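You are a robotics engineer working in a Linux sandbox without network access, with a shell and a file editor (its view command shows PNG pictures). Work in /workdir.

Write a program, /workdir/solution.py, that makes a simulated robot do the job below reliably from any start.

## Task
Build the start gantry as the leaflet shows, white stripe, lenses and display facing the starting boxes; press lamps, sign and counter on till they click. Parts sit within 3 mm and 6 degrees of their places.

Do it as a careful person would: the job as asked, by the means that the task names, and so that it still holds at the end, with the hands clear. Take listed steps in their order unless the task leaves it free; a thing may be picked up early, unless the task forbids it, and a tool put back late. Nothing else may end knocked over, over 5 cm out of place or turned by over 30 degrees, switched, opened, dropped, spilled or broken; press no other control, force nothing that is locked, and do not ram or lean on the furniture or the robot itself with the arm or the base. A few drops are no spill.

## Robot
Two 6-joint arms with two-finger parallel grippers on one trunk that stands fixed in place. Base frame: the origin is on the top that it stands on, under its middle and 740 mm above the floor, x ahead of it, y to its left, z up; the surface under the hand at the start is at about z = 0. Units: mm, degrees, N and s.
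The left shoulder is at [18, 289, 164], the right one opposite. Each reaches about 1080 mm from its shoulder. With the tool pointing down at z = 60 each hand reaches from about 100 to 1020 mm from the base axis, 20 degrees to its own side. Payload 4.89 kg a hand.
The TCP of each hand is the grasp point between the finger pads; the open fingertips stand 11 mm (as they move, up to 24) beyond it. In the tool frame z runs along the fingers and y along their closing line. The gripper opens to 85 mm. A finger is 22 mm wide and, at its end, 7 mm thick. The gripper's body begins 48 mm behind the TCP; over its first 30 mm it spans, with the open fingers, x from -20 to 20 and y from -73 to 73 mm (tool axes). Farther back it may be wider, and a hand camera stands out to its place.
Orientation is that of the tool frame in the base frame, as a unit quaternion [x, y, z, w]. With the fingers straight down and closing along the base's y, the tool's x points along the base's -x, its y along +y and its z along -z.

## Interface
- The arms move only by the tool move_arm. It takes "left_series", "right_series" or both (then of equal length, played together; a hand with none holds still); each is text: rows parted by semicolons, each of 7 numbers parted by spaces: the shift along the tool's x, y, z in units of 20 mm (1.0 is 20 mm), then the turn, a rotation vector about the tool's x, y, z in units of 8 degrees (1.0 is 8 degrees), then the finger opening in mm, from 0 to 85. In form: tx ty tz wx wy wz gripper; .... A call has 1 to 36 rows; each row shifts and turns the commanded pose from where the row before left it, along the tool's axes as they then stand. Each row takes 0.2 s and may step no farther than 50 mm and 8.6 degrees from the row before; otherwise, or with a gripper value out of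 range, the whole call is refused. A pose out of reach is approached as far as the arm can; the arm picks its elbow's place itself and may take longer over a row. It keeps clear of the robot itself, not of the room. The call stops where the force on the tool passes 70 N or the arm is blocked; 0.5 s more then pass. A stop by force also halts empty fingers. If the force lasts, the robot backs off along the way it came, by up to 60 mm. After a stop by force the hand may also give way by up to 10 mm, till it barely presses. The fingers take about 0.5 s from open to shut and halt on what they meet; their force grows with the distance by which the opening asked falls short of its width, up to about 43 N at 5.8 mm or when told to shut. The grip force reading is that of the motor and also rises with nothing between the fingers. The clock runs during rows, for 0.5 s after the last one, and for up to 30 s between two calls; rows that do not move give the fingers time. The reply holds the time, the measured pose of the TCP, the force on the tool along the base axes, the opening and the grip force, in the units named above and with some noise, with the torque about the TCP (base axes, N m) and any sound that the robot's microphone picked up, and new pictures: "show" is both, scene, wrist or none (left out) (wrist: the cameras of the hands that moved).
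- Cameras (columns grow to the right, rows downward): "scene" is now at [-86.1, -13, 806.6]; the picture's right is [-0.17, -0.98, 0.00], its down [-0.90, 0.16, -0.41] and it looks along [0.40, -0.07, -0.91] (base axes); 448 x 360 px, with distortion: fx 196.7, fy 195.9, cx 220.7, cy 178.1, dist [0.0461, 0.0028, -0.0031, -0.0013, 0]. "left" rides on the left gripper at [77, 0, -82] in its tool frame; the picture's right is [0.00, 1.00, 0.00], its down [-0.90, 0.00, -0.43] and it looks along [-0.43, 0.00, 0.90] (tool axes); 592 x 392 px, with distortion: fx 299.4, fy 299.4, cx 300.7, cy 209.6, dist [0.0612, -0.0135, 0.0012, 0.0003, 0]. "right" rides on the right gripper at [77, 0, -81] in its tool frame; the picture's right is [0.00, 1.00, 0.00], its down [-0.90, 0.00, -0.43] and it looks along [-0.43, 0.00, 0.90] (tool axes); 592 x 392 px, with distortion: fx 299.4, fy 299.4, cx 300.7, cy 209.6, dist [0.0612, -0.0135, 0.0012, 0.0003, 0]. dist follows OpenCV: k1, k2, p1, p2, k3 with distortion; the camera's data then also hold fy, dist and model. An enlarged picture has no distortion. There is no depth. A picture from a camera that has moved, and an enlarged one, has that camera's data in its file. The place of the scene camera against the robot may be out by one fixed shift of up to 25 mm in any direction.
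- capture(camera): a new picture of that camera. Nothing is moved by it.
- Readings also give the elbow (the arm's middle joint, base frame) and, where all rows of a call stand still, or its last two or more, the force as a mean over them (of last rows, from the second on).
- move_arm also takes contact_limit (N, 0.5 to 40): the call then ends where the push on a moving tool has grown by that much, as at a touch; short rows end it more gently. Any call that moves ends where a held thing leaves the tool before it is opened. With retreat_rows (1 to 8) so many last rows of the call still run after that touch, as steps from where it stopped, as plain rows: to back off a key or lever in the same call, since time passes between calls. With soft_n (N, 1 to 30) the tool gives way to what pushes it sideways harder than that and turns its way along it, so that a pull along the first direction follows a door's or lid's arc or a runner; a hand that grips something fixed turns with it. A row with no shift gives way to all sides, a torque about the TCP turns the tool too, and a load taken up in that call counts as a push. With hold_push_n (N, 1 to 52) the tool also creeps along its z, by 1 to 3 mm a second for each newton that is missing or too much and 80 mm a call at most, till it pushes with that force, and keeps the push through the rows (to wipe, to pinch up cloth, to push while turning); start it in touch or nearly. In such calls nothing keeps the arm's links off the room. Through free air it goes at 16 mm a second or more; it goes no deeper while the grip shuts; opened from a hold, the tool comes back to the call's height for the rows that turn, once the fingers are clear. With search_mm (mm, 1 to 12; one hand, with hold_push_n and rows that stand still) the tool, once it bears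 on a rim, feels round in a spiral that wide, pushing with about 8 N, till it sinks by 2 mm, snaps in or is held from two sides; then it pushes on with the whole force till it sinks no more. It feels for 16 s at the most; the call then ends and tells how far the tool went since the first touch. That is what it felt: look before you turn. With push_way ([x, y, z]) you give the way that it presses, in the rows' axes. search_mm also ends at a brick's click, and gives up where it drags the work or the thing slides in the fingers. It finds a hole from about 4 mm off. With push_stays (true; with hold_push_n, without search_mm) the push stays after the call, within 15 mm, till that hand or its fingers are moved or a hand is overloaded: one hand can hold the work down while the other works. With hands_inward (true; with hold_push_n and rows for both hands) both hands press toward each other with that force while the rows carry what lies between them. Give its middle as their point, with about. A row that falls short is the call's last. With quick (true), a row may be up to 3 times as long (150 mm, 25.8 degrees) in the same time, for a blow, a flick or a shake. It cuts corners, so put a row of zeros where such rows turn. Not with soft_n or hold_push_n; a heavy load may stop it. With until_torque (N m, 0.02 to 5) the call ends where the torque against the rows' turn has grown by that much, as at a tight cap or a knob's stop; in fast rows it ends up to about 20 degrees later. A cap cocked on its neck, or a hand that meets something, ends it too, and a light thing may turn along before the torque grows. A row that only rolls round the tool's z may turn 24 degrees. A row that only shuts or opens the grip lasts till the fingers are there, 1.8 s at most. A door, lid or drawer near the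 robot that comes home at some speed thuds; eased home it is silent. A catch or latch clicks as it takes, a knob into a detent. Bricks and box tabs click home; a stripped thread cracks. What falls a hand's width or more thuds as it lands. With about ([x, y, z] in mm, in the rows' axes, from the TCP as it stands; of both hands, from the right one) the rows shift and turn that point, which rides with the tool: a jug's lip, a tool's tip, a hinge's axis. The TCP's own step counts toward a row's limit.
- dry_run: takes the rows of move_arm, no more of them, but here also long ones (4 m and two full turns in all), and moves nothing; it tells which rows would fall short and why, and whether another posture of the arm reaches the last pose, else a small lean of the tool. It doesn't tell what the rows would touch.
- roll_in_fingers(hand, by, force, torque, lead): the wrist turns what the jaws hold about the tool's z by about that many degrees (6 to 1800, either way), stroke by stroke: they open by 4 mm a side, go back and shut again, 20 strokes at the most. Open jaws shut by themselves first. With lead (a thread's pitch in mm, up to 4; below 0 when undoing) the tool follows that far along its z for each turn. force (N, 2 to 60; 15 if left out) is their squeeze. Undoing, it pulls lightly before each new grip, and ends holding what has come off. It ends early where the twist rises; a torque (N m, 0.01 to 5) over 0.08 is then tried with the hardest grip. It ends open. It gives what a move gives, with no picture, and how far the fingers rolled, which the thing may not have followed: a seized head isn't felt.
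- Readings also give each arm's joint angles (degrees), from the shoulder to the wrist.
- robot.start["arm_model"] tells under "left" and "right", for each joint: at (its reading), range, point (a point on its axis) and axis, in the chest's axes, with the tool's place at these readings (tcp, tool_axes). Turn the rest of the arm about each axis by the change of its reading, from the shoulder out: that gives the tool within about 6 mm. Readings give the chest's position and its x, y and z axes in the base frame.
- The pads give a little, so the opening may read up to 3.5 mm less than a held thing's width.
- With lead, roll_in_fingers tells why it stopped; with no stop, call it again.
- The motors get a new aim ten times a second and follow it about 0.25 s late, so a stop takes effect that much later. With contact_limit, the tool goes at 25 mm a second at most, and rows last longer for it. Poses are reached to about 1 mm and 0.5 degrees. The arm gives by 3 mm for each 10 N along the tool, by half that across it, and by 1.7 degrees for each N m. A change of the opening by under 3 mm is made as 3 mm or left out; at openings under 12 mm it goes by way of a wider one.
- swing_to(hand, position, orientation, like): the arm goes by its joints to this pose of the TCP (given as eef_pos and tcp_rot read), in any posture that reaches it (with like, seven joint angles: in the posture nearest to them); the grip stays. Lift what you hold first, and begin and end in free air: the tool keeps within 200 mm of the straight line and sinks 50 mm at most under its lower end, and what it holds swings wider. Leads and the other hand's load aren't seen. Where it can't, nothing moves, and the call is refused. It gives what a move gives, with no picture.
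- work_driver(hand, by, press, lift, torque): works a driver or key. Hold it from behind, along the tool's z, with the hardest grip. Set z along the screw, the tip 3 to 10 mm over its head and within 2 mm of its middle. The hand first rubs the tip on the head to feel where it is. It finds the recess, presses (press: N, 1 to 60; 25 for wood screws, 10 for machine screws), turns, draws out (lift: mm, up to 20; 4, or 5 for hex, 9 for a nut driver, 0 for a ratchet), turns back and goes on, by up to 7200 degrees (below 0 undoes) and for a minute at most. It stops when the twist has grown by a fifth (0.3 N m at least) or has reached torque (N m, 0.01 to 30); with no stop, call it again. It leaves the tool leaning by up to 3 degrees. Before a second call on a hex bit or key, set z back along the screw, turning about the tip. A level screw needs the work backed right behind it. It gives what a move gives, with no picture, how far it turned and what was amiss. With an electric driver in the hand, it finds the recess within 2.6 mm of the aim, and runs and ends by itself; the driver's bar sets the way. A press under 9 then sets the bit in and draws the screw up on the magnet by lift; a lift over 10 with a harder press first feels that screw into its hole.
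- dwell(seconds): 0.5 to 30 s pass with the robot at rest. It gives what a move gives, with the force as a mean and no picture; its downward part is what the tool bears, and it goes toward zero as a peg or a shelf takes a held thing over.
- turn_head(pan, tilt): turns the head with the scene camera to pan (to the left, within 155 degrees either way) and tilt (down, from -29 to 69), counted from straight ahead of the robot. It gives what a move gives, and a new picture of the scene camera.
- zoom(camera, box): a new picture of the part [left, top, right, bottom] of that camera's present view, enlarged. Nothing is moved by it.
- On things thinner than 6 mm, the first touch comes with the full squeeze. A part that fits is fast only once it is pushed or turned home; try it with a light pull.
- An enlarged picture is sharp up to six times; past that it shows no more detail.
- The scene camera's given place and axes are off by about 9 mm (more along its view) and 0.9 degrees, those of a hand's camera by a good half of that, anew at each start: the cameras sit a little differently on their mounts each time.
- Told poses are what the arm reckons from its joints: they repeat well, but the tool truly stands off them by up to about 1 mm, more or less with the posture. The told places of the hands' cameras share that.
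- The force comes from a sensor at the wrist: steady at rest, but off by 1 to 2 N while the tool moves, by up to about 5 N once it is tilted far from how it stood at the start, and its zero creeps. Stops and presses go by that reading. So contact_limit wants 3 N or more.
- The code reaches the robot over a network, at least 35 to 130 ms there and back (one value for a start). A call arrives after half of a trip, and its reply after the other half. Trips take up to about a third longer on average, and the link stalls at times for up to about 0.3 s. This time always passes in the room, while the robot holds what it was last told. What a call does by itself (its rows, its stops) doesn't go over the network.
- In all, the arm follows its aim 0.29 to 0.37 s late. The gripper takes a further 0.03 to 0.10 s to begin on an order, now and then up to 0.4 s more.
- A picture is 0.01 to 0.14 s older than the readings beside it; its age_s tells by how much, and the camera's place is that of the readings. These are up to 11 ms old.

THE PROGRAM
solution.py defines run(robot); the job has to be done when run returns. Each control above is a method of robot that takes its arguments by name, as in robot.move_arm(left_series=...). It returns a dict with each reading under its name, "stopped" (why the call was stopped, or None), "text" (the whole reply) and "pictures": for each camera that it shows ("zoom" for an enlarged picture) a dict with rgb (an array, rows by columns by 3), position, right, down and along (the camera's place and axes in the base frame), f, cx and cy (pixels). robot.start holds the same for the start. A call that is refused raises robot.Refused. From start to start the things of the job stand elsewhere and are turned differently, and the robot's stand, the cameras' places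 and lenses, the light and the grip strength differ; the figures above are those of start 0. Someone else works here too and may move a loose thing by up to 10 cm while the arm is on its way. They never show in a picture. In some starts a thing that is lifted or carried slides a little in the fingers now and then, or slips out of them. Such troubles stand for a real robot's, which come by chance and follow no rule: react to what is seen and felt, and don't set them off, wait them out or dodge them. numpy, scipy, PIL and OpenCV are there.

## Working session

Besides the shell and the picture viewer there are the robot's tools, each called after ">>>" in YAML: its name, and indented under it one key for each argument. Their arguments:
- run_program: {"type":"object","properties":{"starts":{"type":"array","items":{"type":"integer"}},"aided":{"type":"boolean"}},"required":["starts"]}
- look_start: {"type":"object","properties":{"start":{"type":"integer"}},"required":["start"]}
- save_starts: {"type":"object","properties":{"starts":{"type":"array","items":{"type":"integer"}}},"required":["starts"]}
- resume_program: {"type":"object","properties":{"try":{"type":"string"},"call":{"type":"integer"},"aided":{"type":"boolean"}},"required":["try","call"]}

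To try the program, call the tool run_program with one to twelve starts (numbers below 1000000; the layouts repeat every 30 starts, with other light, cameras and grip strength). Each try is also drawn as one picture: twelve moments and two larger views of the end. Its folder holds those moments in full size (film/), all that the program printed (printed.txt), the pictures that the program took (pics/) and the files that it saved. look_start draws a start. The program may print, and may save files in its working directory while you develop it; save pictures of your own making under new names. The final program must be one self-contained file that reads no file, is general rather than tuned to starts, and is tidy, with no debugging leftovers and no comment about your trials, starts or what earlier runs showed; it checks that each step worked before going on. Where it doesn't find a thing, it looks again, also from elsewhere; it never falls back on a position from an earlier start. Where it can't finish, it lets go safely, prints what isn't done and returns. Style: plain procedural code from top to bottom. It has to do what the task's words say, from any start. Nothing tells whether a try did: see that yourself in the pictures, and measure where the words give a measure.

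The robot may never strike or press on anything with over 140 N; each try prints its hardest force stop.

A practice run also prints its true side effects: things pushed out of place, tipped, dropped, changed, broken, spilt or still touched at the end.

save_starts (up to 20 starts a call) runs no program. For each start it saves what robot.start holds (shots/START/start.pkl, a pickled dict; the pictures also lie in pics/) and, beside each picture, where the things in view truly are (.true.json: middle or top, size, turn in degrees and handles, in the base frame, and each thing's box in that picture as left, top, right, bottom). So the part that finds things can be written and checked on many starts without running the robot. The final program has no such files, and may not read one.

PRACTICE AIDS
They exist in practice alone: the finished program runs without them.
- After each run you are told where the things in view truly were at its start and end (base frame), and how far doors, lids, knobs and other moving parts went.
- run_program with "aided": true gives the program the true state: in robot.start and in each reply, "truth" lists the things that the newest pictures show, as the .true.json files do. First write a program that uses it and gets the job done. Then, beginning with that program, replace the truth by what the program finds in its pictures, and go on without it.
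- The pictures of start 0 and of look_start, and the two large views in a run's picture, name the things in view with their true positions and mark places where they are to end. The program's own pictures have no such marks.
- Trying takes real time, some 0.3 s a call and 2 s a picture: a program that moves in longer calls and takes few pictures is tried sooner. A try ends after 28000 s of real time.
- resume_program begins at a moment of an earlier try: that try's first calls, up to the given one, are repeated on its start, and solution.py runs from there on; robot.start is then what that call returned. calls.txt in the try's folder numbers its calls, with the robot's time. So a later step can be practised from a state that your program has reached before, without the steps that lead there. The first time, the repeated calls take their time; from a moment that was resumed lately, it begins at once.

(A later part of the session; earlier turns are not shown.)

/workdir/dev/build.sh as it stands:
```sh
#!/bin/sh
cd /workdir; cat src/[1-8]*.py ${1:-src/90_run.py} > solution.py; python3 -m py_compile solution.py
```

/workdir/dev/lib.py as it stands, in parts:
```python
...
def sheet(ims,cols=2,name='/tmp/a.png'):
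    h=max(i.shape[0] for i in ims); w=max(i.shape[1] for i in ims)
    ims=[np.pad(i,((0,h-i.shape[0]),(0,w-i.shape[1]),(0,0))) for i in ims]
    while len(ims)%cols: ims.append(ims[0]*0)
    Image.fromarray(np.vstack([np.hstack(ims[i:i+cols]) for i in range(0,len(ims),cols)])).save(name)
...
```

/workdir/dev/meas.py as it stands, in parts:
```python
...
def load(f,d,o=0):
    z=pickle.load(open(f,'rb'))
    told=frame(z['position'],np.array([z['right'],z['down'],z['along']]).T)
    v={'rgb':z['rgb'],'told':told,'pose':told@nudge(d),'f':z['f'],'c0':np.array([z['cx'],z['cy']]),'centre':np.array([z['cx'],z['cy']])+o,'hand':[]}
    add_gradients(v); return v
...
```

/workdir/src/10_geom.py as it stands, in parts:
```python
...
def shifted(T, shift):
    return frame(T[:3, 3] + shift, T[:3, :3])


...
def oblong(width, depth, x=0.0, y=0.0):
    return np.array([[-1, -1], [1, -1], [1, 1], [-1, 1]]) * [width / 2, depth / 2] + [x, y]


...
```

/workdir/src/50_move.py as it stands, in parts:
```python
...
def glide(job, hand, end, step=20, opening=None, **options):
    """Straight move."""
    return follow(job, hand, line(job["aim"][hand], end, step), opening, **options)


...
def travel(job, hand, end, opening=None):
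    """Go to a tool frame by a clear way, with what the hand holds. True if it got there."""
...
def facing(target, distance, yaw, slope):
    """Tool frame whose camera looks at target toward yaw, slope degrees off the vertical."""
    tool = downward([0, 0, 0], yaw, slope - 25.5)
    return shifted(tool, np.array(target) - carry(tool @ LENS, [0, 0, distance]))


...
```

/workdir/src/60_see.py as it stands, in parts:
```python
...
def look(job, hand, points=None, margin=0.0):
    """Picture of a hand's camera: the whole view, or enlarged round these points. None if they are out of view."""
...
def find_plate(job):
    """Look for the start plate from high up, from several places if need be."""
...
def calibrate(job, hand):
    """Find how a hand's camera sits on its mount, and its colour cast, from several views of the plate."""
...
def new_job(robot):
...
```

```bash
cd /workdir; cat > dev/t_survey.py <<'E'

import pickle,time
def slim(v): return {k:a for k,a in v.items() if k not in("gx","gy","hand")}
def run(robot):
    t=time.time()
    job=new_job(robot)
    for hand in ("left","right"):
        T=job["aim"][hand]
        glide(job,hand,shifted(T,[0,0,max(0,370-T[2,3])]),40)
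    find_plate(job)
    calibrate(job,"right")
    views=[]; truth={}; zooms=[]; done={}
    px,py=job["plate"][:2,3]
    for x,y in ((px-110,py+230),(px+120,py+230),(px+120,py-170),(px-60,py-170),(px-120,py+20)):
        ok=any(travel(job,"right",facing([x+d,y,0],430,0,0)) for d in (0,40,80))
        print(x,y,ok,job["reading"]["stopped"])
        if ok:
            v=look(job,"right"); views.append(slim(v))
            for th in robot.capture(camera="right").get("truth",[]) if 0 else robot.dwell(seconds=0.5).get("truth",[]):
                key=(th["name"],tuple(th["centre"])); truth[key]=th
                if any(w in th["name"] for w in ("barrier","tyre","tower","beam","lamp","sign","counter")) and done.get(key,0)<1:
                    c=np.array(th["centre"]); r=max(th["size"])/2+25
                    if np.linalg.norm(c[:2]-v["pose"][:2,3])<230:
                        z=look(job,"right",c+np.c_[oblong(2*r,2*r),np.zeros(4)])
                        if z: zooms.append((key,len(views)-1,slim(z))); done[key]=done.get(key,0)+1
    pickle.dump({"views":views,"plate":job["plate"],"truth":truth,"zooms":zooms},open("survey.pkl","wb"))
    print(time.time()-t,len(zooms))
E
dev/build.sh dev/t_survey.py
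```

```text
(no output)
```

>>> run_program:
  starts: [0,2]
  aided: true

```text
start 0: the program ran to its end; ended at 62 s after 45 calls; force stops 0; side effects: none; picture: runs/010_start0/film.png
truly, at the start (base frame, mm): striped barrier middle [587.0, 94.0, 15.0], turned -142.0 degrees; tyre stack middle [435.0, 18.0, 17.0], turned -164.0 degrees; lattice tower middle [392.0, 99.0, 70.0], turned -69.0 degrees; striped barrier middle [470.0, -168.0, 17.0], turned 19.0 degrees; tyre stack middle [457.0, -297.0, 17.0], turned 177.0 degrees; lattice tower middle [482.0, -373.0, 70.0], turned -118.0 degrees; blue gantry beam middle [156.0, -200.0, 15.0], turned -37.0 degrees; red start lamp middle [233.0, 66.0, 13.0], turned -54.0 degrees; yellow start lamp middle [239.0, -32.0, 13.0], turned -4.0 degrees; green start lamp middle [474.0, -84.0, 13.0], turned -170.0 degrees; chequered sign middle [402.0, -395.0, 8.0], turned -96.0 degrees; purple lap counter middle [475.0, -440.0, 11.0], turned -170.0 degrees; gantry leaflet middle [664.0, -184.0, 133.0], turned -91.0 degrees; teal body shell middle [359.0, 290.0, 24.0], turned -93.0 degrees; start plate middle [365.0, -175.0, 19.0], turned -90.0 degrees; red top deck middle [445.0, 400.0, 14.0], turned -90.0 degrees
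truly, at the end (base frame, mm): striped barrier middle [587.0, 94.0, 15.0], turned -142.0 degrees; tyre stack middle [435.0, 18.0, 17.0], turned -164.0 degrees; lattice tower middle [392.0, 99.0, 70.0], turned -69.0 degrees; striped barrier middle [470.0, -168.0, 17.0], turned 19.0 degrees; tyre stack middle [457.0, -297.0, 17.0], turned 177.0 degrees; lattice tower middle [482.0, -373.0, 70.0], turned -118.0 degrees; blue gantry beam middle [156.0, -200.0, 15.0], turned -37.0 degrees; red start lamp middle [233.0, 66.0, 13.0], turned -54.0 degrees; yellow start lamp middle [239.0, -32.0, 13.0], turned -4.0 degrees; green start lamp middle [474.0, -84.0, 13.0], turned -170.0 degrees; chequered sign middle [402.0, -395.0, 8.0], turned -96.0 degrees; purple lap counter middle [475.0, -440.0, 11.0], turned -170.0 degrees; start plate middle [365.0, -175.0, 19.0], turned -90.0 degrees; white-spoked kit wheel middle [313.0, 650.0, 19.0], turned 0.0 degrees; yellow battery middle [315.0, 740.0, 8.0], turned -94.0 degrees; white-spoked kit wheel middle [269.0, 650.0, 19.0], turned 0.0 degrees
DBG cal right 6 [-3.81 -3.71  2.58  0.3   0.39  0.2  -5.81 -0.92 -0.06 -0.2 ] [213. 213. 212.] [ 365.43 -175.17   13.94] 4.293
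255.4341385684208 54.83316413778505 True None
485.4341385684208 54.83316413778505 True None
485.4341385684208 -345.16683586221495 True None
305.4341385684208 -345.16683586221495 True None
245.4341385684208 -155.16683586221495 True None
61.572330951690674 12

start 2: the program ran to its end; ended at 62 s after 45 calls; force stops 0; side effects: none; picture: runs/010_start2/film.png
truly, at the start (base frame, mm): striped barrier middle [509.0, 74.0, 17.0], turned 87.0 degrees; tyre stack middle [376.0, -3.0, 17.0], turned 80.0 degrees; lattice tower middle [505.0, -102.0, 70.0], turned -78.0 degrees; striped barrier middle [508.0, -238.0, 17.0], turned -32.0 degrees; tyre stack middle [253.0, -477.0, 17.0], turned -121.0 degrees; lattice tower middle [379.0, -475.0, 70.0], turned -119.0 degrees; blue gantry beam middle [202.0, -80.0, 16.0], turned 178.0 degrees; red start lamp middle [256.0, 2.0, 13.0], turned 121.0 degrees; yellow start lamp middle [142.0, -297.0, 11.0], turned -145.0 degrees; green start lamp middle [236.0, -219.0, 13.0], turned -62.0 degrees; chequered sign middle [233.0, -395.0, 8.0], turned -27.0 degrees; purple lap counter middle [182.0, -543.0, 11.0], turned -105.0 degrees; gantry leaflet middle [665.0, -268.0, 133.0], turned -90.0 degrees; teal body shell middle [359.0, 190.0, 24.0], turned -93.0 degrees; start plate middle [365.0, -275.0, 19.0], turned -90.0 degrees
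truly, at the end (base frame, mm): striped barrier middle [509.0, 74.0, 17.0], turned 87.0 degrees; tyre stack middle [376.0, -3.0, 17.0], turned 80.0 degrees; lattice tower middle [505.0, -102.0, 70.0], turned -78.0 degrees; striped barrier middle [508.0, -238.0, 17.0], turned -32.0 degrees; tyre stack middle [253.0, -477.0, 17.0], turned -121.0 degrees; lattice tower middle [379.0, -475.0, 70.0], turned -119.0 degrees; blue gantry beam middle [202.0, -80.0, 16.0], turned 178.0 degrees; red start lamp middle [256.0, 2.0, 13.0], turned 121.0 degrees; yellow start lamp middle [142.0, -297.0, 11.0], turned -145.0 degrees; green start lamp middle [236.0, -219.0, 13.0], turned -62.0 degrees; chequered sign middle [233.0, -395.0, 8.0], turned -27.0 degrees; purple lap counter middle [182.0, -543.0, 11.0], turned -105.0 degrees; start plate middle [365.0, -275.0, 19.0], turned -90.0 degrees; orange kit motor middle [455.0, 553.0, 10.0], turned -84.0 degrees; kit chassis middle [355.0, 425.0, 70.0], turned -90.0 degrees; gantry leaflet middle [665.0, -268.0, 133.0], turned -90.0 degrees
DBG cal right 6 [ 3.89e+00 -1.96e+00  6.38e+00 -1.00e-01  7.90e-01 -3.00e-02 -7.80e-01
  1.01e+01 -3.70e-01  1.00e-02] [191. 202. 215.] [ 365.66 -274.19   13.63] 6.633
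255.6607795460493 -44.18987882646633 True None
485.6607795460493 -44.18987882646633 True None
485.6607795460493 -444.1898788264663 True None
305.6607795460493 -444.1898788264663 True None
245.6607795460493 -254.18987882646633 True None
62.4656720161438 12
```

```bash
cd /workdir; cat runs/010*/printed.txt; ls runs/010_start0
```

```text
DBG cal right 6 [-3.81 -3.71  2.58  0.3   0.39  0.2  -5.81 -0.92 -0.06 -0.2 ] [213. 213. 212.] [ 365.43 -175.17   13.94] 4.293
255.4341385684208 54.83316413778505 True None
485.4341385684208 54.83316413778505 True None
485.4341385684208 -345.16683586221495 True None
305.4341385684208 -345.16683586221495 True None
245.4341385684208 -155.16683586221495 True None
61.572330951690674 12
DBG cal right 6 [ 3.89e+00 -1.96e+00  6.38e+00 -1.00e-01  7.90e-01 -3.00e-02 -7.80e-01
  1.01e+01 -3.70e-01  1.00e-02] [191. 202. 215.] [ 365.66 -274.19   13.63] 6.633
255.6607795460493 -44.18987882646633 True None
485.6607795460493 -44.18987882646633 True None
485.6607795460493 -444.1898788264663 True None
305.6607795460493 -444.1898788264663 True None
245.6607795460493 -254.18987882646633 True None
62.4656720161438 12
calls.txt
film
film.png
pics
printed.txt
solution.py
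survey.pkl
```

>>> run_program:
  starts: [1,3,4,5,6,9,10,12,14,16,18,19]
  aided: true

```text
start 1: the program ran to its end; ended at 63 s after 45 calls; force stops 0; side effects: none; picture: runs/011_start1/film.png
truly, at the start (base frame, mm): striped barrier middle [398.0, 191.0, 17.0], turned -30.0 degrees; tyre stack middle [473.0, -128.0, 17.0], turned -2.0 degrees; lattice tower middle [455.0, 100.0, 70.0], turned -55.0 degrees; striped barrier middle [559.0, -460.0, 16.0], turned -149.0 degrees; tyre stack middle [312.0, -404.0, 17.0], turned 67.0 degrees; lattice tower middle [449.0, -450.0, 70.0], turned -102.0 degrees; blue gantry beam middle [153.0, -221.0, 15.0], turned -61.0 degrees; red start lamp middle [481.0, -30.0, 13.0], turned -160.0 degrees; yellow start lamp middle [315.0, 121.0, 13.0], turned -63.0 degrees; green start lamp middle [349.0, 37.0, 13.0], turned 90.0 degrees; purple lap counter middle [479.0, -312.0, 11.0], turned -100.0 degrees; gantry leaflet middle [664.0, -175.0, 133.0], turned -90.0 degrees; start plate middle [365.0, -175.0, 19.0], turned -90.0 degrees
truly, at the end (base frame, mm): striped barrier middle [398.0, 191.0, 17.0], turned -30.0 degrees; tyre stack middle [473.0, -128.0, 17.0], turned -2.0 degrees; lattice tower middle [455.0, 100.0, 70.0], turned -55.0 degrees; striped barrier middle [559.0, -460.0, 16.0], turned -149.0 degrees; tyre stack middle [312.0, -404.0, 17.0], turned 67.0 degrees; lattice tower middle [449.0, -450.0, 70.0], turned -102.0 degrees; blue gantry beam middle [153.0, -221.0, 15.0], turned -61.0 degrees; red start lamp middle [481.0, -30.0, 13.0], turned -160.0 degrees; yellow start lamp middle [315.0, 121.0, 13.0], turned -63.0 degrees; green start lamp middle [349.0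, 37.0, 13.0], turned 90.0 degrees; chequered sign middle [240.0, -415.0, 8.0], turned -129.0 degrees; purple lap counter middle [479.0, -312.0, 11.0], turned -100.0 degrees; start plate middle [365.0, -175.0, 19.0], turned -90.0 degrees; yellow battery middle [315.0, 740.0, 8.0], turned -94.0 degrees; white-spoked kit wheel middle [268.0, 650.0, 19.0], turned 0.0 degrees; wheel rack middle [290.0, 650.0, 7.0], turned -90.0 degrees
DBG cal right 6 [-1.4  -1.09 -9.52 -0.3   0.19  0.33  1.43  0.05  0.07 -0.33] [197.  211.  219.5] [ 364.59 -175.02   14.07] 1.134
254.5867790713919 54.98390342100029 True None
484.5867790713919 54.98390342100029 True None
484.5867790713919 -345.01609657899974 True None
304.5867790713919 -345.01609657899974 True None
244.5867790713919 -155.0160965789997 True None
62.60124087333679 12

start 3: the program ran to its end; ended at 62 s after 45 calls; force stops 0; side effects: none; picture: runs/011_start3/film.png
truly, at the start (base frame, mm): striped barrier middle [582.0, 93.0, 16.0], turned -43.0 degrees; tyre stack middle [363.0, 18.0, 17.0], turned -163.0 degrees; lattice tower middle [457.0, 75.0, 70.0], turned -122.0 degrees; lattice tower middle [477.0, -412.0, 70.0], turned -108.0 degrees; blue gantry beam middle [124.0, -186.0, 15.0], turned 148.0 degrees; red start lamp middle [259.0, -45.0, 13.0], turned 50.0 degrees; yellow start lamp middle [485.0, -42.0, 13.0], turned -42.0 degrees; green start lamp middle [284.0, 37.0, 13.0], turned -99.0 degrees; chequered sign middle [373.0, -416.0, 8.0], turned -62.0 degrees; purple lap counter middle [470.0, -173.0, 11.0], turned -75.0 degrees; gantry leaflet middle [664.0, -175.0, 133.0], turned -90.0 degrees; teal body shell middle [359.0, 290.0, 24.0], turned -93.0 degrees
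truly, at the end (base frame, mm): striped barrier middle [582.0, 93.0, 16.0], turned -43.0 degrees; tyre stack middle [363.0, 18.0, 17.0], turned -163.0 degrees; lattice tower middle [457.0, 75.0, 70.0], turned -122.0 degrees; striped barrier middle [258.0, -385.0, 17.0], turned -3.0 degrees; tyre stack middle [275.0, -488.0, 17.0], turned -133.0 degrees; lattice tower middle [477.0, -412.0, 70.0], turned -108.0 degrees; blue gantry beam middle [124.0, -186.0, 15.0], turned 148.0 degrees; red start lamp middle [259.0, -45.0, 13.0], turned 50.0 degrees; yellow start lamp middle [485.0, -42.0, 13.0], turned -42.0 degrees; green start lamp middle [284.0, 37.0, 13.0], turned -99.0 degrees; chequered sign middle [373.0, -416.0, 8.0], turned -62.0 degrees; purple lap counter middle [470.0, -173.0, 11.0], turned -75.0 degrees; start plate middle [365.0, -175.0, 19.0], turned -90.0 degrees; white-spoked kit wheel middle [312.0, 650.0, 19.0], turned 0.0 degrees; white-spoked kit wheel middle [268.0, 650.0, 19.0], turned 0.0 degrees; wheel rack middle [290.0, 650.0, 7.0], turned -90.0 degrees
DBG cal right 6 [-5.19  8.11 -3.32 -0.07  0.1   0.01  9.03 -4.06 -0.31  0.04] [198. 215. 229.] [ 365.16 -175.11   13.69] 7.081
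255.16362519646674 54.89172759758421 True None
485.16362519646674 54.89172759758421 True None
485.16362519646674 -345.10827240241576 True None
305.16362519646674 -345.10827240241576 True None
245.16362519646674 -155.1082724024158 True None
63.193053007125854 12

start 4: the program ran to its end; ended at 62 s after 45 calls; force stops 0; side effects: none; picture: runs/011_start4/film.png
truly, at the start (base frame, mm): striped barrier middle [100.0, -211.0, 15.0], turned -123.0 degrees; tyre stack middle [460.0, -213.0, 17.0], turned 167.0 degrees; lattice tower middle [442.0, 10.0, 70.0], turned -99.0 degrees; striped barrier middle [414.0, -511.0, 17.0], turned -178.0 degrees; tyre stack middle [497.0, -367.0, 17.0], turned 77.0 degrees; lattice tower middle [479.0, -573.0, 70.0], turned -68.0 degrees; blue gantry beam middle [272.0, -326.0, 16.0], turned -90.0 degrees; red start lamp middle [433.0, 107.0, 13.0], turned 46.0 degrees; yellow start lamp middle [230.0, -94.0, 13.0], turned -160.0 degrees; green start lamp middle [374.0, -21.0, 13.0], turned -4.0 degrees; chequered sign middle [147.0, -503.0, 6.0], turned 71.0 degrees; purple lap counter middle [509.0, -276.0, 11.0], turned 130.0 degrees; gantry leaflet middle [665.0, -288.0, 133.0], turned -90.0 degrees; start plate middle [365.0, -275.0, 19.0], turned -90.0 degrees; teal body shell middle [359.0, 190.0, 24.0], turned -93.0 degrees; red top deck middle [445.0, 300.0, 14.0], turned -90.0 degrees
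truly, at the end (base frame, mm): striped barrier middle [100.0, -211.0, 15.0], turned -123.0 degrees; tyre stack middle [460.0, -213.0, 17.0], turned 167.0 degrees; lattice tower middle [442.0, 10.0, 70.0], turned -99.0 degrees; striped barrier middle [414.0, -511.0, 17.0], turned -178.0 degrees; tyre stack middle [497.0, -367.0, 17.0], turned 77.0 degrees; lattice tower middle [479.0, -573.0, 70.0], turned -68.0 degrees; blue gantry beam middle [272.0, -326.0, 16.0], turned -90.0 degrees; red start lamp middle [433.0, 107.0, 13.0], turned 46.0 degrees; yellow start lamp middle [230.0, -94.0, 13.0], turned -160.0 degrees; green start lamp middle [374.0, -21.0, 13.0], turned -4.0 degrees; chequered sign middle [147.0, -503.0, 6.0], turned 71.0 degrees; purple lap counter middle [509.0, -276.0, 11.0], turned 130.0 degrees; start plate middle [365.0, -275.0, 19.0], turned -90.0 degrees; orange kit motor middle [455.0, 553.0, 10.0], turned -84.0 degrees; kit chassis middle [355.0, 425.0, 70.0], turned -90.0 degrees; gantry leaflet middle [665.0, -288.0, 133.0], turned -90.0 degrees
DBG cal right 6 [-0.12  3.33  4.    0.11 -0.28  0.17  2.03 -2.38 -0.24 -0.16] [227. 233. 240.] [ 365.06 -275.22   13.76] 2.193
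255.05714115640131 -45.22040306437049 True None
485.0571411564013 -45.22040306437049 True None
485.0571411564013 -445.2204030643705 True None
305.0571411564013 -445.2204030643705 True None
245.05714115640131 -255.2204030643705 True None
62.62172245979309 12

start 5: the program ran to its end; ended at 64 s after 45 calls; force stops 0; side effects: none; picture: runs/011_start5/film.png
truly, at the start (base frame, mm): striped barrier middle [380.0, 39.0, 17.0], turned 180.0 degrees; tyre stack middle [198.0, 90.0, 17.0], turned -38.0 degrees; lattice tower middle [430.0, 53.0, 70.0], turned -74.0 degrees; striped barrier middle [435.0, -361.0, 17.0], turned -141.0 degrees; tyre stack middle [543.0, -487.0, 15.0], turned 59.0 degrees; lattice tower middle [438.0, -505.0, 70.0], turned -81.0 degrees; blue gantry beam middle [205.0, -201.0, 16.0], turned -83.0 degrees; red start lamp middle [68.0, -172.0, 11.0], turned 165.0 degrees; yellow start lamp middle [136.0, -286.0, 13.0], turned -106.0 degrees; green start lamp middle [63.0, -96.0, 11.0], turned -83.0 degrees; chequered sign middle [258.0, -432.0, 8.0], turned 145.0 degrees; purple lap counter middle [422.0, -187.0, 11.0], turned -101.0 degrees; gantry leaflet middle [606.0, -198.0, 133.0], turned -91.0 degrees
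truly, at the end (base frame, mm): striped barrier middle [380.0, 39.0, 17.0], turned 180.0 degrees; tyre stack middle [198.0, 90.0, 17.0], turned -38.0 degrees; lattice tower middle [430.0, 53.0, 70.0], turned -74.0 degrees; striped barrier middle [435.0, -361.0, 17.0], turned -141.0 degrees; lattice tower middle [438.0, -505.0, 70.0], turned -81.0 degrees; blue gantry beam middle [205.0, -201.0, 16.0], turned -83.0 degrees; red start lamp middle [68.0, -172.0, 11.0], turned 165.0 degrees; yellow start lamp middle [136.0, -286.0, 13.0], turned -106.0 degrees; green start lamp middle [63.0, -96.0, 11.0], turned -83.0 degrees; chequered sign middle [258.0, -432.0, 8.0], turned 145.0 degrees; purple lap counter middle [422.0, -187.0, 11.0], turned -101.0 degrees; start plate middle [315.0, -225.0, 19.0], turned -90.0 degrees; white-spoked kit wheel middle [262.0, 600.0, 19.0], turned 0.0 degrees; white-spoked kit wheel middle [218.0, 600.0, 19.0], turned 0.0 degrees; wheel rack middle [240.0, 600.0, 7.0], turned -90.0 degrees; kit chassis middle [305.0, 475.0, 70.0], turned -90.0 degrees
DBG cal right 6 [-1.09 -1.88  6.59  0.23  0.07 -0.25 -3.75 -0.4  -0.16  0.23] [204. 216. 226.] [ 314.64 -225.1    13.84] 2.737
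204.63602744007414 4.897588856015204 True None
434.63602744007414 4.897588856015204 True None
434.63602744007414 -395.1024111439848 True None
254.63602744007414 -395.1024111439848 True None
194.63602744007414 -205.1024111439848 True None
64.65501022338867 12

start 6: the program ran to its end; ended at 67 s after 45 calls; force stops 0; side effects: none; picture: runs/011_start6/film.png
truly, at the start (base frame, mm): striped barrier middle [370.0, -82.0, 17.0], turned -166.0 degrees; tyre stack middle [243.0, -19.0, 17.0], turned -6.0 degrees; lattice tower middle [319.0, 80.0, 70.0], turned -82.0 degrees; striped barrier middle [367.0, -331.0, 17.0], turned 4.0 degrees; lattice tower middle [366.0, -449.0, 70.0], turned -115.0 degrees; blue gantry beam middle [157.0, -276.0, 16.0], turned 98.0 degrees; red start lamp middle [421.0, -217.0, 13.0], turned 159.0 degrees; yellow start lamp middle [405.0, 79.0, 13.0], turned 28.0 degrees; green start lamp middle [318.0, 7.0, 13.0], turned 87.0 degrees; chequered sign middle [455.0, -482.0, 7.0], turned 109.0 degrees; purple lap counter middle [57.0, -150.0, 9.0], turned 157.0 degrees; gantry leaflet middle [564.0, -225.0, 133.0], turned -90.0 degrees
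truly, at the end (base frame, mm): striped barrier middle [370.0, -82.0, 17.0], turned -166.0 degrees; tyre stack middle [243.0, -19.0, 17.0], turned -6.0 degrees; lattice tower middle [319.0, 80.0, 70.0], turned -82.0 degrees; striped barrier middle [367.0, -331.0, 17.0], turned 4.0 degrees; tyre stack middle [238.0, -429.0, 17.0], turned -168.0 degrees; lattice tower middle [366.0, -449.0, 70.0], turned -115.0 degrees; blue gantry beam middle [157.0, -276.0, 16.0], turned 98.0 degrees; red start lamp middle [421.0, -217.0, 13.0], turned 159.0 degrees; yellow start lamp middle [405.0, 79.0, 13.0], turned 28.0 degrees; green start lamp middle [318.0, 7.0, 13.0], turned 87.0 degrees; purple lap counter middle [57.0, -150.0, 9.0], turned 157.0 degrees; start plate middle [265.0, -225.0, 19.0], turned -90.0 degrees; green speed controller middle [285.0, 680.0, 8.0], turned -85.0 degrees; yellow battery middle [215.0, 690.0, 8.0], turned -94.0 degrees; white-spoked kit wheel middle [212.0, 600.0, 19.0], turned 0.0 degrees; wheel rack middle [190.0, 600.0, 7.0], turned -90.0 degrees
DBG cal right 6 [ 4.42  2.52 -1.29 -0.36  0.17 -0.25  5.7   6.12 -0.23  0.28] [217. 232. 248.] [ 265.16 -224.91   13.77] 5.859
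155.15666727948644 5.093612192949877 True None
385.15666727948644 5.093612192949877 True None
385.15666727948644 -394.9063878070501 True None
205.15666727948644 -394.9063878070501 True None
145.15666727948644 -204.90638780705012 True None
76.1478374004364 12

start 9: the program ran to its end; ended at 63 s after 46 calls; force stops 0; side effects: none; picture: runs/011_start9/film.png
truly, at the start (base frame, mm): striped barrier middle [484.0, -413.0, 17.0], turned -34.0 degrees; tyre stack middle [472.0, -320.0, 17.0], turned 156.0 degrees; lattice tower middle [381.0, -181.0, 70.0], turned -60.0 degrees; striped barrier middle [613.0, -651.0, 15.0], turned 91.0 degrees; lattice tower middle [406.0, -614.0, 70.0], turned -65.0 degrees; blue gantry beam middle [177.0, -369.0, 15.0], turned -83.0 degrees; red start lamp middle [478.0, -129.0, 13.0], turned 85.0 degrees; yellow start lamp middle [146.0, -144.0, 11.0], turned -11.0 degrees; green start lamp middle [251.0, -291.0, 13.0], turned -145.0 degrees; chequered sign middle [260.0, -694.0, 8.0], turned -24.0 degrees; purple lap counter middle [251.0, -612.0, 11.0], turned 167.0 degrees; teal body shell middle [359.0, 90.0, 24.0], turned -93.0 degrees; start plate middle [365.0, -375.0, 19.0], turned -90.0 degrees; gold thumb nut middle [375.0, 172.0, 8.0], turned -90.0 degrees; red top deck middle [445.0, 200.0, 14.0], turned -90.0 degrees; deck rest middle [445.0, 200.0, 8.0], turned -90.0 degrees
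truly, at the end (base frame, mm): striped barrier middle [484.0, -413.0, 17.0], turned -34.0 degrees; tyre stack middle [472.0, -320.0, 17.0], turned 156.0 degrees; lattice tower middle [381.0, -181.0, 70.0], turned -60.0 degrees; striped barrier middle [613.0, -651.0, 15.0], turned 91.0 degrees; tyre stack middle [158.0, -601.0, 15.0], turned 93.0 degrees; lattice tower middle [406.0, -614.0, 70.0], turned -65.0 degrees; blue gantry beam middle [177.0, -369.0, 15.0], turned -83.0 degrees; red start lamp middle [478.0, -129.0, 13.0], turned 85.0 degrees; yellow start lamp middle [146.0, -144.0, 11.0], turned -11.0 degrees; green start lamp middle [251.0, -291.0, 13.0], turned -145.0 degrees; chequered sign middle [260.0, -694.0, 8.0], turned -24.0 degrees; purple lap counter middle [251.0, -612.0, 11.0], turned 167.0 degrees; start plate middle [365.0, -375.0, 19.0], turned -90.0 degrees; blue steering servo middle [450.0, 530.0, 9.0], turned -98.0 degrees; green speed controller middle [385.0, 530.0, 8.0], turned -85.0 degrees; orange kit motor middle [455.0, 453.0, 10.0], turned -84.0 degrees
DBG cal right 6 [-0.55 -4.29 -0.47  0.19 -0.15  0.19 -5.43 -1.86 -0.19 -0.2 ] [205. 215. 225.] [ 365.17 -375.1    13.81] 4.166
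255.17268601657116 -145.1024791773989 True None
485.17268601657116 -145.1024791773989 True None
485.17268601657116 -545.1024791773989 True None
305.17268601657116 -545.1024791773989 True None
245.17268601657116 -355.1024791773989 True None
64.97390532493591 12

start 10: the program ran to its end; ended at 60 s after 45 calls; force stops 0; side effects: none; picture: runs/011_start10/film.png
truly, at the start (base frame, mm): striped barrier middle [427.0, 69.0, 17.0], turned -174.0 degrees; tyre stack middle [350.0, 115.0, 17.0], turned -133.0 degrees; lattice tower middle [365.0, 51.0, 70.0], turned -103.0 degrees; striped barrier middle [320.0, -403.0, 17.0], turned -174.0 degrees; tyre stack middle [248.0, -316.0, 17.0], turned -122.0 degrees; lattice tower middle [476.0, -435.0, 70.0], turned -103.0 degrees; blue gantry beam middle [134.0, -180.0, 14.0], turned 92.0 degrees; red start lamp middle [163.0, 28.0, 11.0], turned 26.0 degrees; yellow start lamp middle [487.0, -135.0, 13.0], turned -121.0 degrees; green start lamp middle [462.0, -44.0, 13.0], turned 153.0 degrees; chequered sign middle [498.0, -286.0, 8.0], turned 124.0 degrees; purple lap counter middle [207.0, -398.0, 11.0], turned 17.0 degrees; gantry leaflet middle [664.0, -175.0, 133.0], turned -90.0 degrees; start plate middle [365.0, -175.0, 19.0], turned -90.0 degrees; teal body shell middle [359.0, 290.0, 24.0], turned -93.0 degrees
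truly, at the end (base frame, mm): striped barrier middle [427.0, 69.0, 17.0], turned -174.0 degrees; tyre stack middle [350.0, 115.0, 17.0], turned -133.0 degrees; lattice tower middle [365.0, 51.0, 70.0], turned -103.0 degrees; striped barrier middle [320.0, -403.0, 17.0], turned -174.0 degrees; tyre stack middle [248.0, -316.0, 17.0], turned -122.0 degrees; lattice tower middle [476.0, -435.0, 70.0], turned -103.0 degrees; blue gantry beam middle [134.0, -180.0, 14.0], turned 92.0 degrees; red start lamp middle [163.0, 28.0, 11.0], turned 26.0 degrees; yellow start lamp middle [487.0, -135.0, 13.0], turned -121.0 degrees; green start lamp middle [462.0, -44.0, 13.0], turned 153.0 degrees; chequered sign middle [498.0, -286.0, 8.0], turned 124.0 degrees; purple lap counter middle [207.0, -398.0, 11.0], turned 17.0 degrees; start plate middle [365.0, -175.0, 19.0], turned -90.0 degrees; white-spoked kit wheel middle [268.0, 650.0, 19.0], turned 0.0 degrees; kit chassis middle [355.0, 525.0, 70.0], turned -90.0 degrees; wheel rack middle [290.0, 650.0, 7.0], turned -90.0 degrees
DBG cal right 6 [-0.82  4.57  0.13 -0.03  0.29 -0.29  4.41  1.7  -0.21  0.3 ] [211.  221.5 236. ] [ 365.34 -175.71   13.79] 3.457
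255.33756955053542 54.29150235066356 True None
485.3375695505354 54.29150235066356 True None
485.3375695505354 -345.70849764933644 True None
305.3375695505354 -345.70849764933644 True None
245.33756955053542 -155.70849764933644 True None
66.26994776725769 12

start 12: the program ran to its end; ended at 65 s after 45 calls; force stops 0; side effects: none; picture: runs/011_start12/film.png
truly, at the start (base frame, mm): striped barrier middle [162.0, -143.0, 16.0], turned 47.0 degrees; tyre stack middle [43.0, -93.0, 15.0], turned 32.0 degrees; lattice tower middle [358.0, 28.0, 70.0], turned -84.0 degrees; striped barrier middle [485.0, -319.0, 17.0], turned 159.0 degrees; tyre stack middle [490.0, -441.0, 17.0], turned 128.0 degrees; lattice tower middle [372.0, -468.0, 70.0], turned -81.0 degrees; blue gantry beam middle [245.0, -270.0, 16.0], turned -91.0 degrees; red start lamp middle [111.0, -32.0, 11.0], turned -31.0 degrees; yellow start lamp middle [306.0, 100.0, 13.0], turned -87.0 degrees; green start lamp middle [414.0, 36.0, 13.0], turned -115.0 degrees; chequered sign middle [398.0, -391.0, 8.0], turned -172.0 degrees; purple lap counter middle [97.0, -232.0, 9.0], turned -4.0 degrees; gantry leaflet middle [656.0, -150.0, 133.0], turned -91.0 degrees; start plate middle [365.0, -175.0, 19.0], turned -90.0 degrees
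truly, at the end (base frame, mm): striped barrier middle [162.0, -143.0, 16.0], turned 47.0 degrees; tyre stack middle [43.0, -93.0, 15.0], turned 32.0 degrees; lattice tower middle [358.0, 28.0, 70.0], turned -84.0 degrees; striped barrier middle [485.0, -319.0, 17.0], turned 159.0 degrees; tyre stack middle [490.0, -441.0, 17.0], turned 128.0 degrees; lattice tower middle [372.0, -468.0, 70.0], turned -81.0 degrees; blue gantry beam middle [245.0, -270.0, 16.0], turned -91.0 degrees; red start lamp middle [111.0, -32.0, 11.0], turned -31.0 degrees; yellow start lamp middle [306.0, 100.0, 13.0], turned -87.0 degrees; green start lamp middle [414.0, 36.0, 13.0], turned -115.0 degrees; chequered sign middle [398.0, -391.0, 8.0], turned -172.0 degrees; purple lap counter middle [97.0, -232.0, 9.0], turned -4.0 degrees; start plate middle [365.0, -175.0, 19.0], turned -90.0 degrees; kit chassis middle [355.0, 525.0, 70.0], turned -90.0 degrees; gantry leaflet middle [656.0, -150.0, 133.0], turned -91.0 degrees
DBG cal right 6 [ 2.01  4.31 -3.11 -0.37  0.26  0.7   8.05  4.22 -0.14 -0.67] [196. 217. 231.] [ 365.33 -175.52   13.86] 6.522
255.33247787148707 54.48077765775332 True None
485.3324778714871 54.48077765775332 True None
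485.3324778714871 -345.5192223422467 True None
305.3324778714871 -345.5192223422467 True None
245.33247787148707 -155.51922234224668 True None
69.95970964431763 12

start 14: the program ran to its end; ended at 62 s after 45 calls; force stops 0; side effects: none; picture: runs/011_start14/film.png
truly, at the start (base frame, mm): striped barrier middle [92.0, 71.0, 15.0], turned -7.0 degrees; tyre stack middle [420.0, 15.0, 17.0], turned 112.0 degrees; lattice tower middle [363.0, 152.0, 70.0], turned -78.0 degrees; striped barrier middle [454.0, -168.0, 17.0], turned 116.0 degrees; tyre stack middle [118.0, -249.0, 15.0], turned 0.0 degrees; lattice tower middle [425.0, -377.0, 70.0], turned -78.0 degrees; blue gantry beam middle [195.0, -200.0, 16.0], turned -94.0 degrees; red start lamp middle [453.0, -65.0, 13.0], turned 18.0 degrees; yellow start lamp middle [198.0, -13.0, 13.0], turned 157.0 degrees; green start lamp middle [594.0, 168.0, 11.0], turned -136.0 degrees; chequered sign middle [347.0, -331.0, 8.0], turned 83.0 degrees; purple lap counter middle [413.0, -434.0, 11.0], turned 27.0 degrees; gantry leaflet middle [614.0, -125.0, 133.0], turned -90.0 degrees; teal body shell middle [309.0, 340.0, 24.0], turned -93.0 degrees; red top deck middle [395.0, 450.0, 14.0], turned -90.0 degrees; deck rest middle [395.0, 450.0, 8.0], turned -90.0 degrees
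truly, at the end (base frame, mm): striped barrier middle [92.0, 71.0, 15.0], turned -7.0 degrees; tyre stack middle [420.0, 15.0, 17.0], turned 112.0 degrees; lattice tower middle [363.0, 152.0, 70.0], turned -78.0 degrees; striped barrier middle [454.0, -168.0, 17.0], turned 116.0 degrees; tyre stack middle [118.0, -249.0, 15.0], turned 0.0 degrees; lattice tower middle [425.0, -377.0, 70.0], turned -78.0 degrees; blue gantry beam middle [195.0, -200.0, 16.0], turned -94.0 degrees; red start lamp middle [453.0, -65.0, 13.0], turned 18.0 degrees; yellow start lamp middle [198.0, -13.0, 13.0], turned 157.0 degrees; green start lamp middle [594.0, 168.0, 11.0], turned -136.0 degrees; chequered sign middle [347.0, -331.0, 8.0], turned 83.0 degrees; purple lap counter middle [413.0, -434.0, 11.0], turned 27.0 degrees; start plate middle [315.0, -125.0, 19.0], turned -90.0 degrees; kit chassis middle [305.0, 575.0, 70.0], turned -90.0 degrees; white-spoked kit wheel middle [263.0, 700.0, 19.0], turned 0.0 degrees; pink foam bumper middle [340.0, 700.0, 7.0], turned -83.0 degrees
DBG cal right 6 [-2.93 -1.66 -0.43 -0.13  0.25  0.01 -0.34 -1.06 -0.25  0.  ] [205. 212. 220.] [ 314.54 -124.52   13.75] 0.83
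204.538014651274 105.47610094776662 True None
434.538014651274 105.47610094776662 True None
434.538014651274 -294.5238990522334 True None
254.538014651274 -294.5238990522334 True None
194.538014651274 -104.52389905223338 True None
66.81301474571228 12

start 16: the program ran to its end; ended at 68 s after 46 calls; force stops 0; side effects: none; picture: runs/011_start16/film.png
truly, at the start (base frame, mm): striped barrier middle [489.0, -414.0, 17.0], turned -96.0 degrees; tyre stack middle [304.0, -108.0, 17.0], turned 91.0 degrees; lattice tower middle [422.0, -121.0, 70.0], turned -75.0 degrees; striped barrier middle [245.0, -667.0, 17.0], turned 107.0 degrees; tyre stack middle [517.0, -537.0, 17.0], turned 120.0 degrees; lattice tower middle [337.0, -585.0, 70.0], turned -90.0 degrees; blue gantry beam middle [259.0, -367.0, 16.0], turned -92.0 degrees; red start lamp middle [492.0, -279.0, 13.0], turned -58.0 degrees; green start lamp middle [200.0, -141.0, 13.0], turned -66.0 degrees; chequered sign middle [475.0, -703.0, 8.0], turned -10.0 degrees; teal body shell middle [359.0, 90.0, 24.0], turned -93.0 degrees; red top deck middle [445.0, 200.0, 14.0], turned -90.0 degrees; gold thumb nut middle [375.0, 172.0, 8.0], turned -90.0 degrees; deck rest middle [445.0, 200.0, 8.0], turned -90.0 degrees; gold thumb nut middle [375.0, 220.0, 8.0], turned -90.0 degrees; white-spoked kit wheel middle [313.0, 200.0, 19.0], turned 180.0 degrees
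truly, at the end (base frame, mm): striped barrier middle [489.0, -414.0, 17.0], turned -96.0 degrees; tyre stack middle [304.0, -108.0, 17.0], turned 91.0 degrees; lattice tower middle [422.0, -121.0, 70.0], turned -75.0 degrees; striped barrier middle [245.0, -667.0, 17.0], turned 107.0 degrees; tyre stack middle [517.0, -537.0, 17.0], turned 120.0 degrees; lattice tower middle [337.0, -585.0, 70.0], turned -90.0 degrees; blue gantry beam middle [259.0, -367.0, 16.0], turned -92.0 degrees; red start lamp middle [492.0, -279.0, 13.0], turned -58.0 degrees; yellow start lamp middle [188.0, -431.0, 13.0], turned -111.0 degrees; green start lamp middle [200.0, -141.0, 13.0], turned -66.0 degrees; chequered sign middle [475.0, -703.0, 8.0], turned -10.0 degrees; purple lap counter middle [111.0, -541.0, 9.0], turned -9.0 degrees; start plate middle [365.0, -375.0, 19.0], turned -90.0 degrees; orange kit motor middle [455.0, 453.0, 10.0], turned -84.0 degrees; kit chassis middle [355.0, 325.0, 70.0], turned -90.0 degrees; pink foam bumper middle [390.0, 450.0, 7.0], turned -83.0 degrees
DBG cal right 6 [-7.2   2.42 -2.4   0.02 -0.18 -0.03  2.45 -8.47 -0.22  0.01] [235. 247. 254.] [ 364.91 -375.5    13.78] 5.921
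254.90768585033578 -145.49577125980773 True None
484.9076858503358 -145.49577125980773 True None
484.9076858503358 -545.4957712598077 True None
304.9076858503358 -545.4957712598077 True None
244.90768585033578 -355.4957712598077 True None
69.33282446861267 12

start 18: the program ran to its end; ended at 62 s after 45 calls; force stops 0; side effects: none; picture: runs/011_start18/film.png
truly, at the start (base frame, mm): striped barrier middle [258.0, 141.0, 17.0], turned -103.0 degrees; tyre stack middle [277.0, 87.0, 17.0], turned 72.0 degrees; lattice tower middle [342.0, 85.0, 70.0], turned -94.0 degrees; striped barrier middle [434.0, -319.0, 17.0], turned 85.0 degrees; tyre stack middle [469.0, -129.0, 17.0], turned -26.0 degrees; lattice tower middle [425.0, -383.0, 70.0], turned -109.0 degrees; blue gantry beam middle [207.0, -173.0, 16.0], turned 87.0 degrees; red start lamp middle [520.0, 161.0, 11.0], turned -164.0 degrees; yellow start lamp middle [128.0, -12.0, 11.0], turned 118.0 degrees; green start lamp middle [384.0, 183.0, 13.0], turned -71.0 degrees; chequered sign middle [440.0, -19.0, 8.0], turned 104.0 degrees; gantry leaflet middle [614.0, -125.0, 133.0], turned -90.0 degrees; teal body shell middle [309.0, 340.0, 24.0], turned -93.0 degrees
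truly, at the end (base frame, mm): striped barrier middle [258.0, 141.0, 17.0], turned -103.0 degrees; tyre stack middle [277.0, 87.0, 17.0], turned 72.0 degrees; lattice tower middle [342.0, 85.0, 70.0], turned -94.0 degrees; striped barrier middle [434.0, -319.0, 17.0], turned 85.0 degrees; tyre stack middle [469.0, -129.0, 17.0], turned -26.0 degrees; lattice tower middle [425.0, -383.0, 70.0], turned -109.0 degrees; blue gantry beam middle [207.0, -173.0, 16.0], turned 87.0 degrees; red start lamp middle [520.0, 161.0, 11.0], turned -164.0 degrees; yellow start lamp middle [128.0, -12.0, 11.0], turned 118.0 degrees; green start lamp middle [384.0, 183.0, 13.0], turned -71.0 degrees; chequered sign middle [440.0, -19.0, 8.0], turned 104.0 degrees; purple lap counter middle [216.0, -422.0, 11.0], turned -156.0 degrees; start plate middle [315.0, -125.0, 19.0], turned -90.0 degrees; kit chassis middle [305.0, 575.0, 70.0], turned -90.0 degrees; white-spoked kit wheel middle [262.0, 700.0, 19.0], turned 0.0 degrees; pink foam bumper middle [340.0, 700.0, 7.0], turned -83.0 degrees
DBG cal right 6 [-1.94 -0.78 -8.82  0.05  0.02 -0.3  -1.52 -1.67 -0.03  0.3 ] [224.5 236.  247. ] [ 314.39 -124.86   13.97] 1.621
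204.38723205095425 105.14020427245501 True None
434.38723205095425 105.14020427245501 True None
434.38723205095425 -294.859795727545 True None
254.38723205095425 -294.859795727545 True None
194.38723205095425 -104.85979572754499 True None
70.15384221076965 12

start 19: the program ran to its end; ended at 61 s after 45 calls; force stops 0; side effects: none; picture: runs/011_start19/film.png
truly, at the start (base frame, mm): striped barrier middle [413.0, 79.0, 17.0], turned -149.0 degrees; tyre stack middle [491.0, -54.0, 17.0], turned 134.0 degrees; lattice tower middle [498.0, 59.0, 70.0], turned -83.0 degrees; striped barrier middle [553.0, -469.0, 17.0], turned -128.0 degrees; tyre stack middle [365.0, -371.0, 17.0], turned 150.0 degrees; lattice tower middle [426.0, -443.0, 70.0], turned -63.0 degrees; blue gantry beam middle [266.0, -72.0, 16.0], turned -89.0 degrees; red start lamp middle [502.0, 11.0, 13.0], turned 137.0 degrees; green start lamp middle [490.0, -143.0, 13.0], turned 99.0 degrees; chequered sign middle [455.0, -330.0, 8.0], turned -100.0 degrees; gantry leaflet middle [664.0, -192.0, 133.0], turned -90.0 degrees; start plate middle [365.0, -175.0, 19.0], turned -90.0 degrees; teal body shell middle [359.0, 290.0, 24.0], turned -93.0 degrees
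truly, at the end (base frame, mm): striped barrier middle [413.0, 79.0, 17.0], turned -149.0 degrees; tyre stack middle [491.0, -54.0, 17.0], turned 134.0 degrees; lattice tower middle [498.0, 59.0, 70.0], turned -83.0 degrees; striped barrier middle [553.0, -469.0, 17.0], turned -128.0 degrees; tyre stack middle [365.0, -371.0, 17.0], turned 150.0 degrees; lattice tower middle [426.0, -443.0, 70.0], turned -63.0 degrees; blue gantry beam middle [266.0, -72.0, 16.0], turned -89.0 degrees; red start lamp middle [502.0, 11.0, 13.0], turned 137.0 degrees; yellow start lamp middle [87.0, -2.0, 11.0], turned -57.0 degrees; green start lamp middle [490.0, -143.0, 13.0], turned 99.0 degrees; chequered sign middle [455.0, -330.0, 8.0], turned -100.0 degrees; purple lap counter middle [182.0, -310.0, 11.0], turned -164.0 degrees; start plate middle [365.0, -175.0, 19.0], turned -90.0 degrees; white-spoked kit wheel middle [313.0, 650.0, 19.0], turned 0.0 degrees; yellow battery middle [315.0, 740.0, 8.0], turned -94.0 degrees; white-spoked kit wheel middle [269.0, 650.0, 19.0], turned 0.0 degrees
DBG cal right 6 [-3.86 -0.15  9.58  0.3  -0.17 -0.31 -2.68 -4.98 -0.12  0.32] [216.5 223.  234. ] [ 364.3  -174.5    13.88] 3.847
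254.30350794525287 55.49957082573047 True None
484.3035079452529 55.49957082573047 True None
484.3035079452529 -344.5004291742695 True None
304.3035079452529 -344.5004291742695 True None
244.30350794525287 -154.50042917426953 True None
67.95458722114563 12
```

```bash
cd /workdir; cat > /tmp/t.py <<'E'
exec(open('/workdir/dev/lib.py').read())
d=pickle.load(open('/workdir/runs/010_start2/survey.pkl','rb'))
sheet([v['rgb'] for v in d['views']],2)
E
python3 /tmp/t.py
```

```text
(no output)
```

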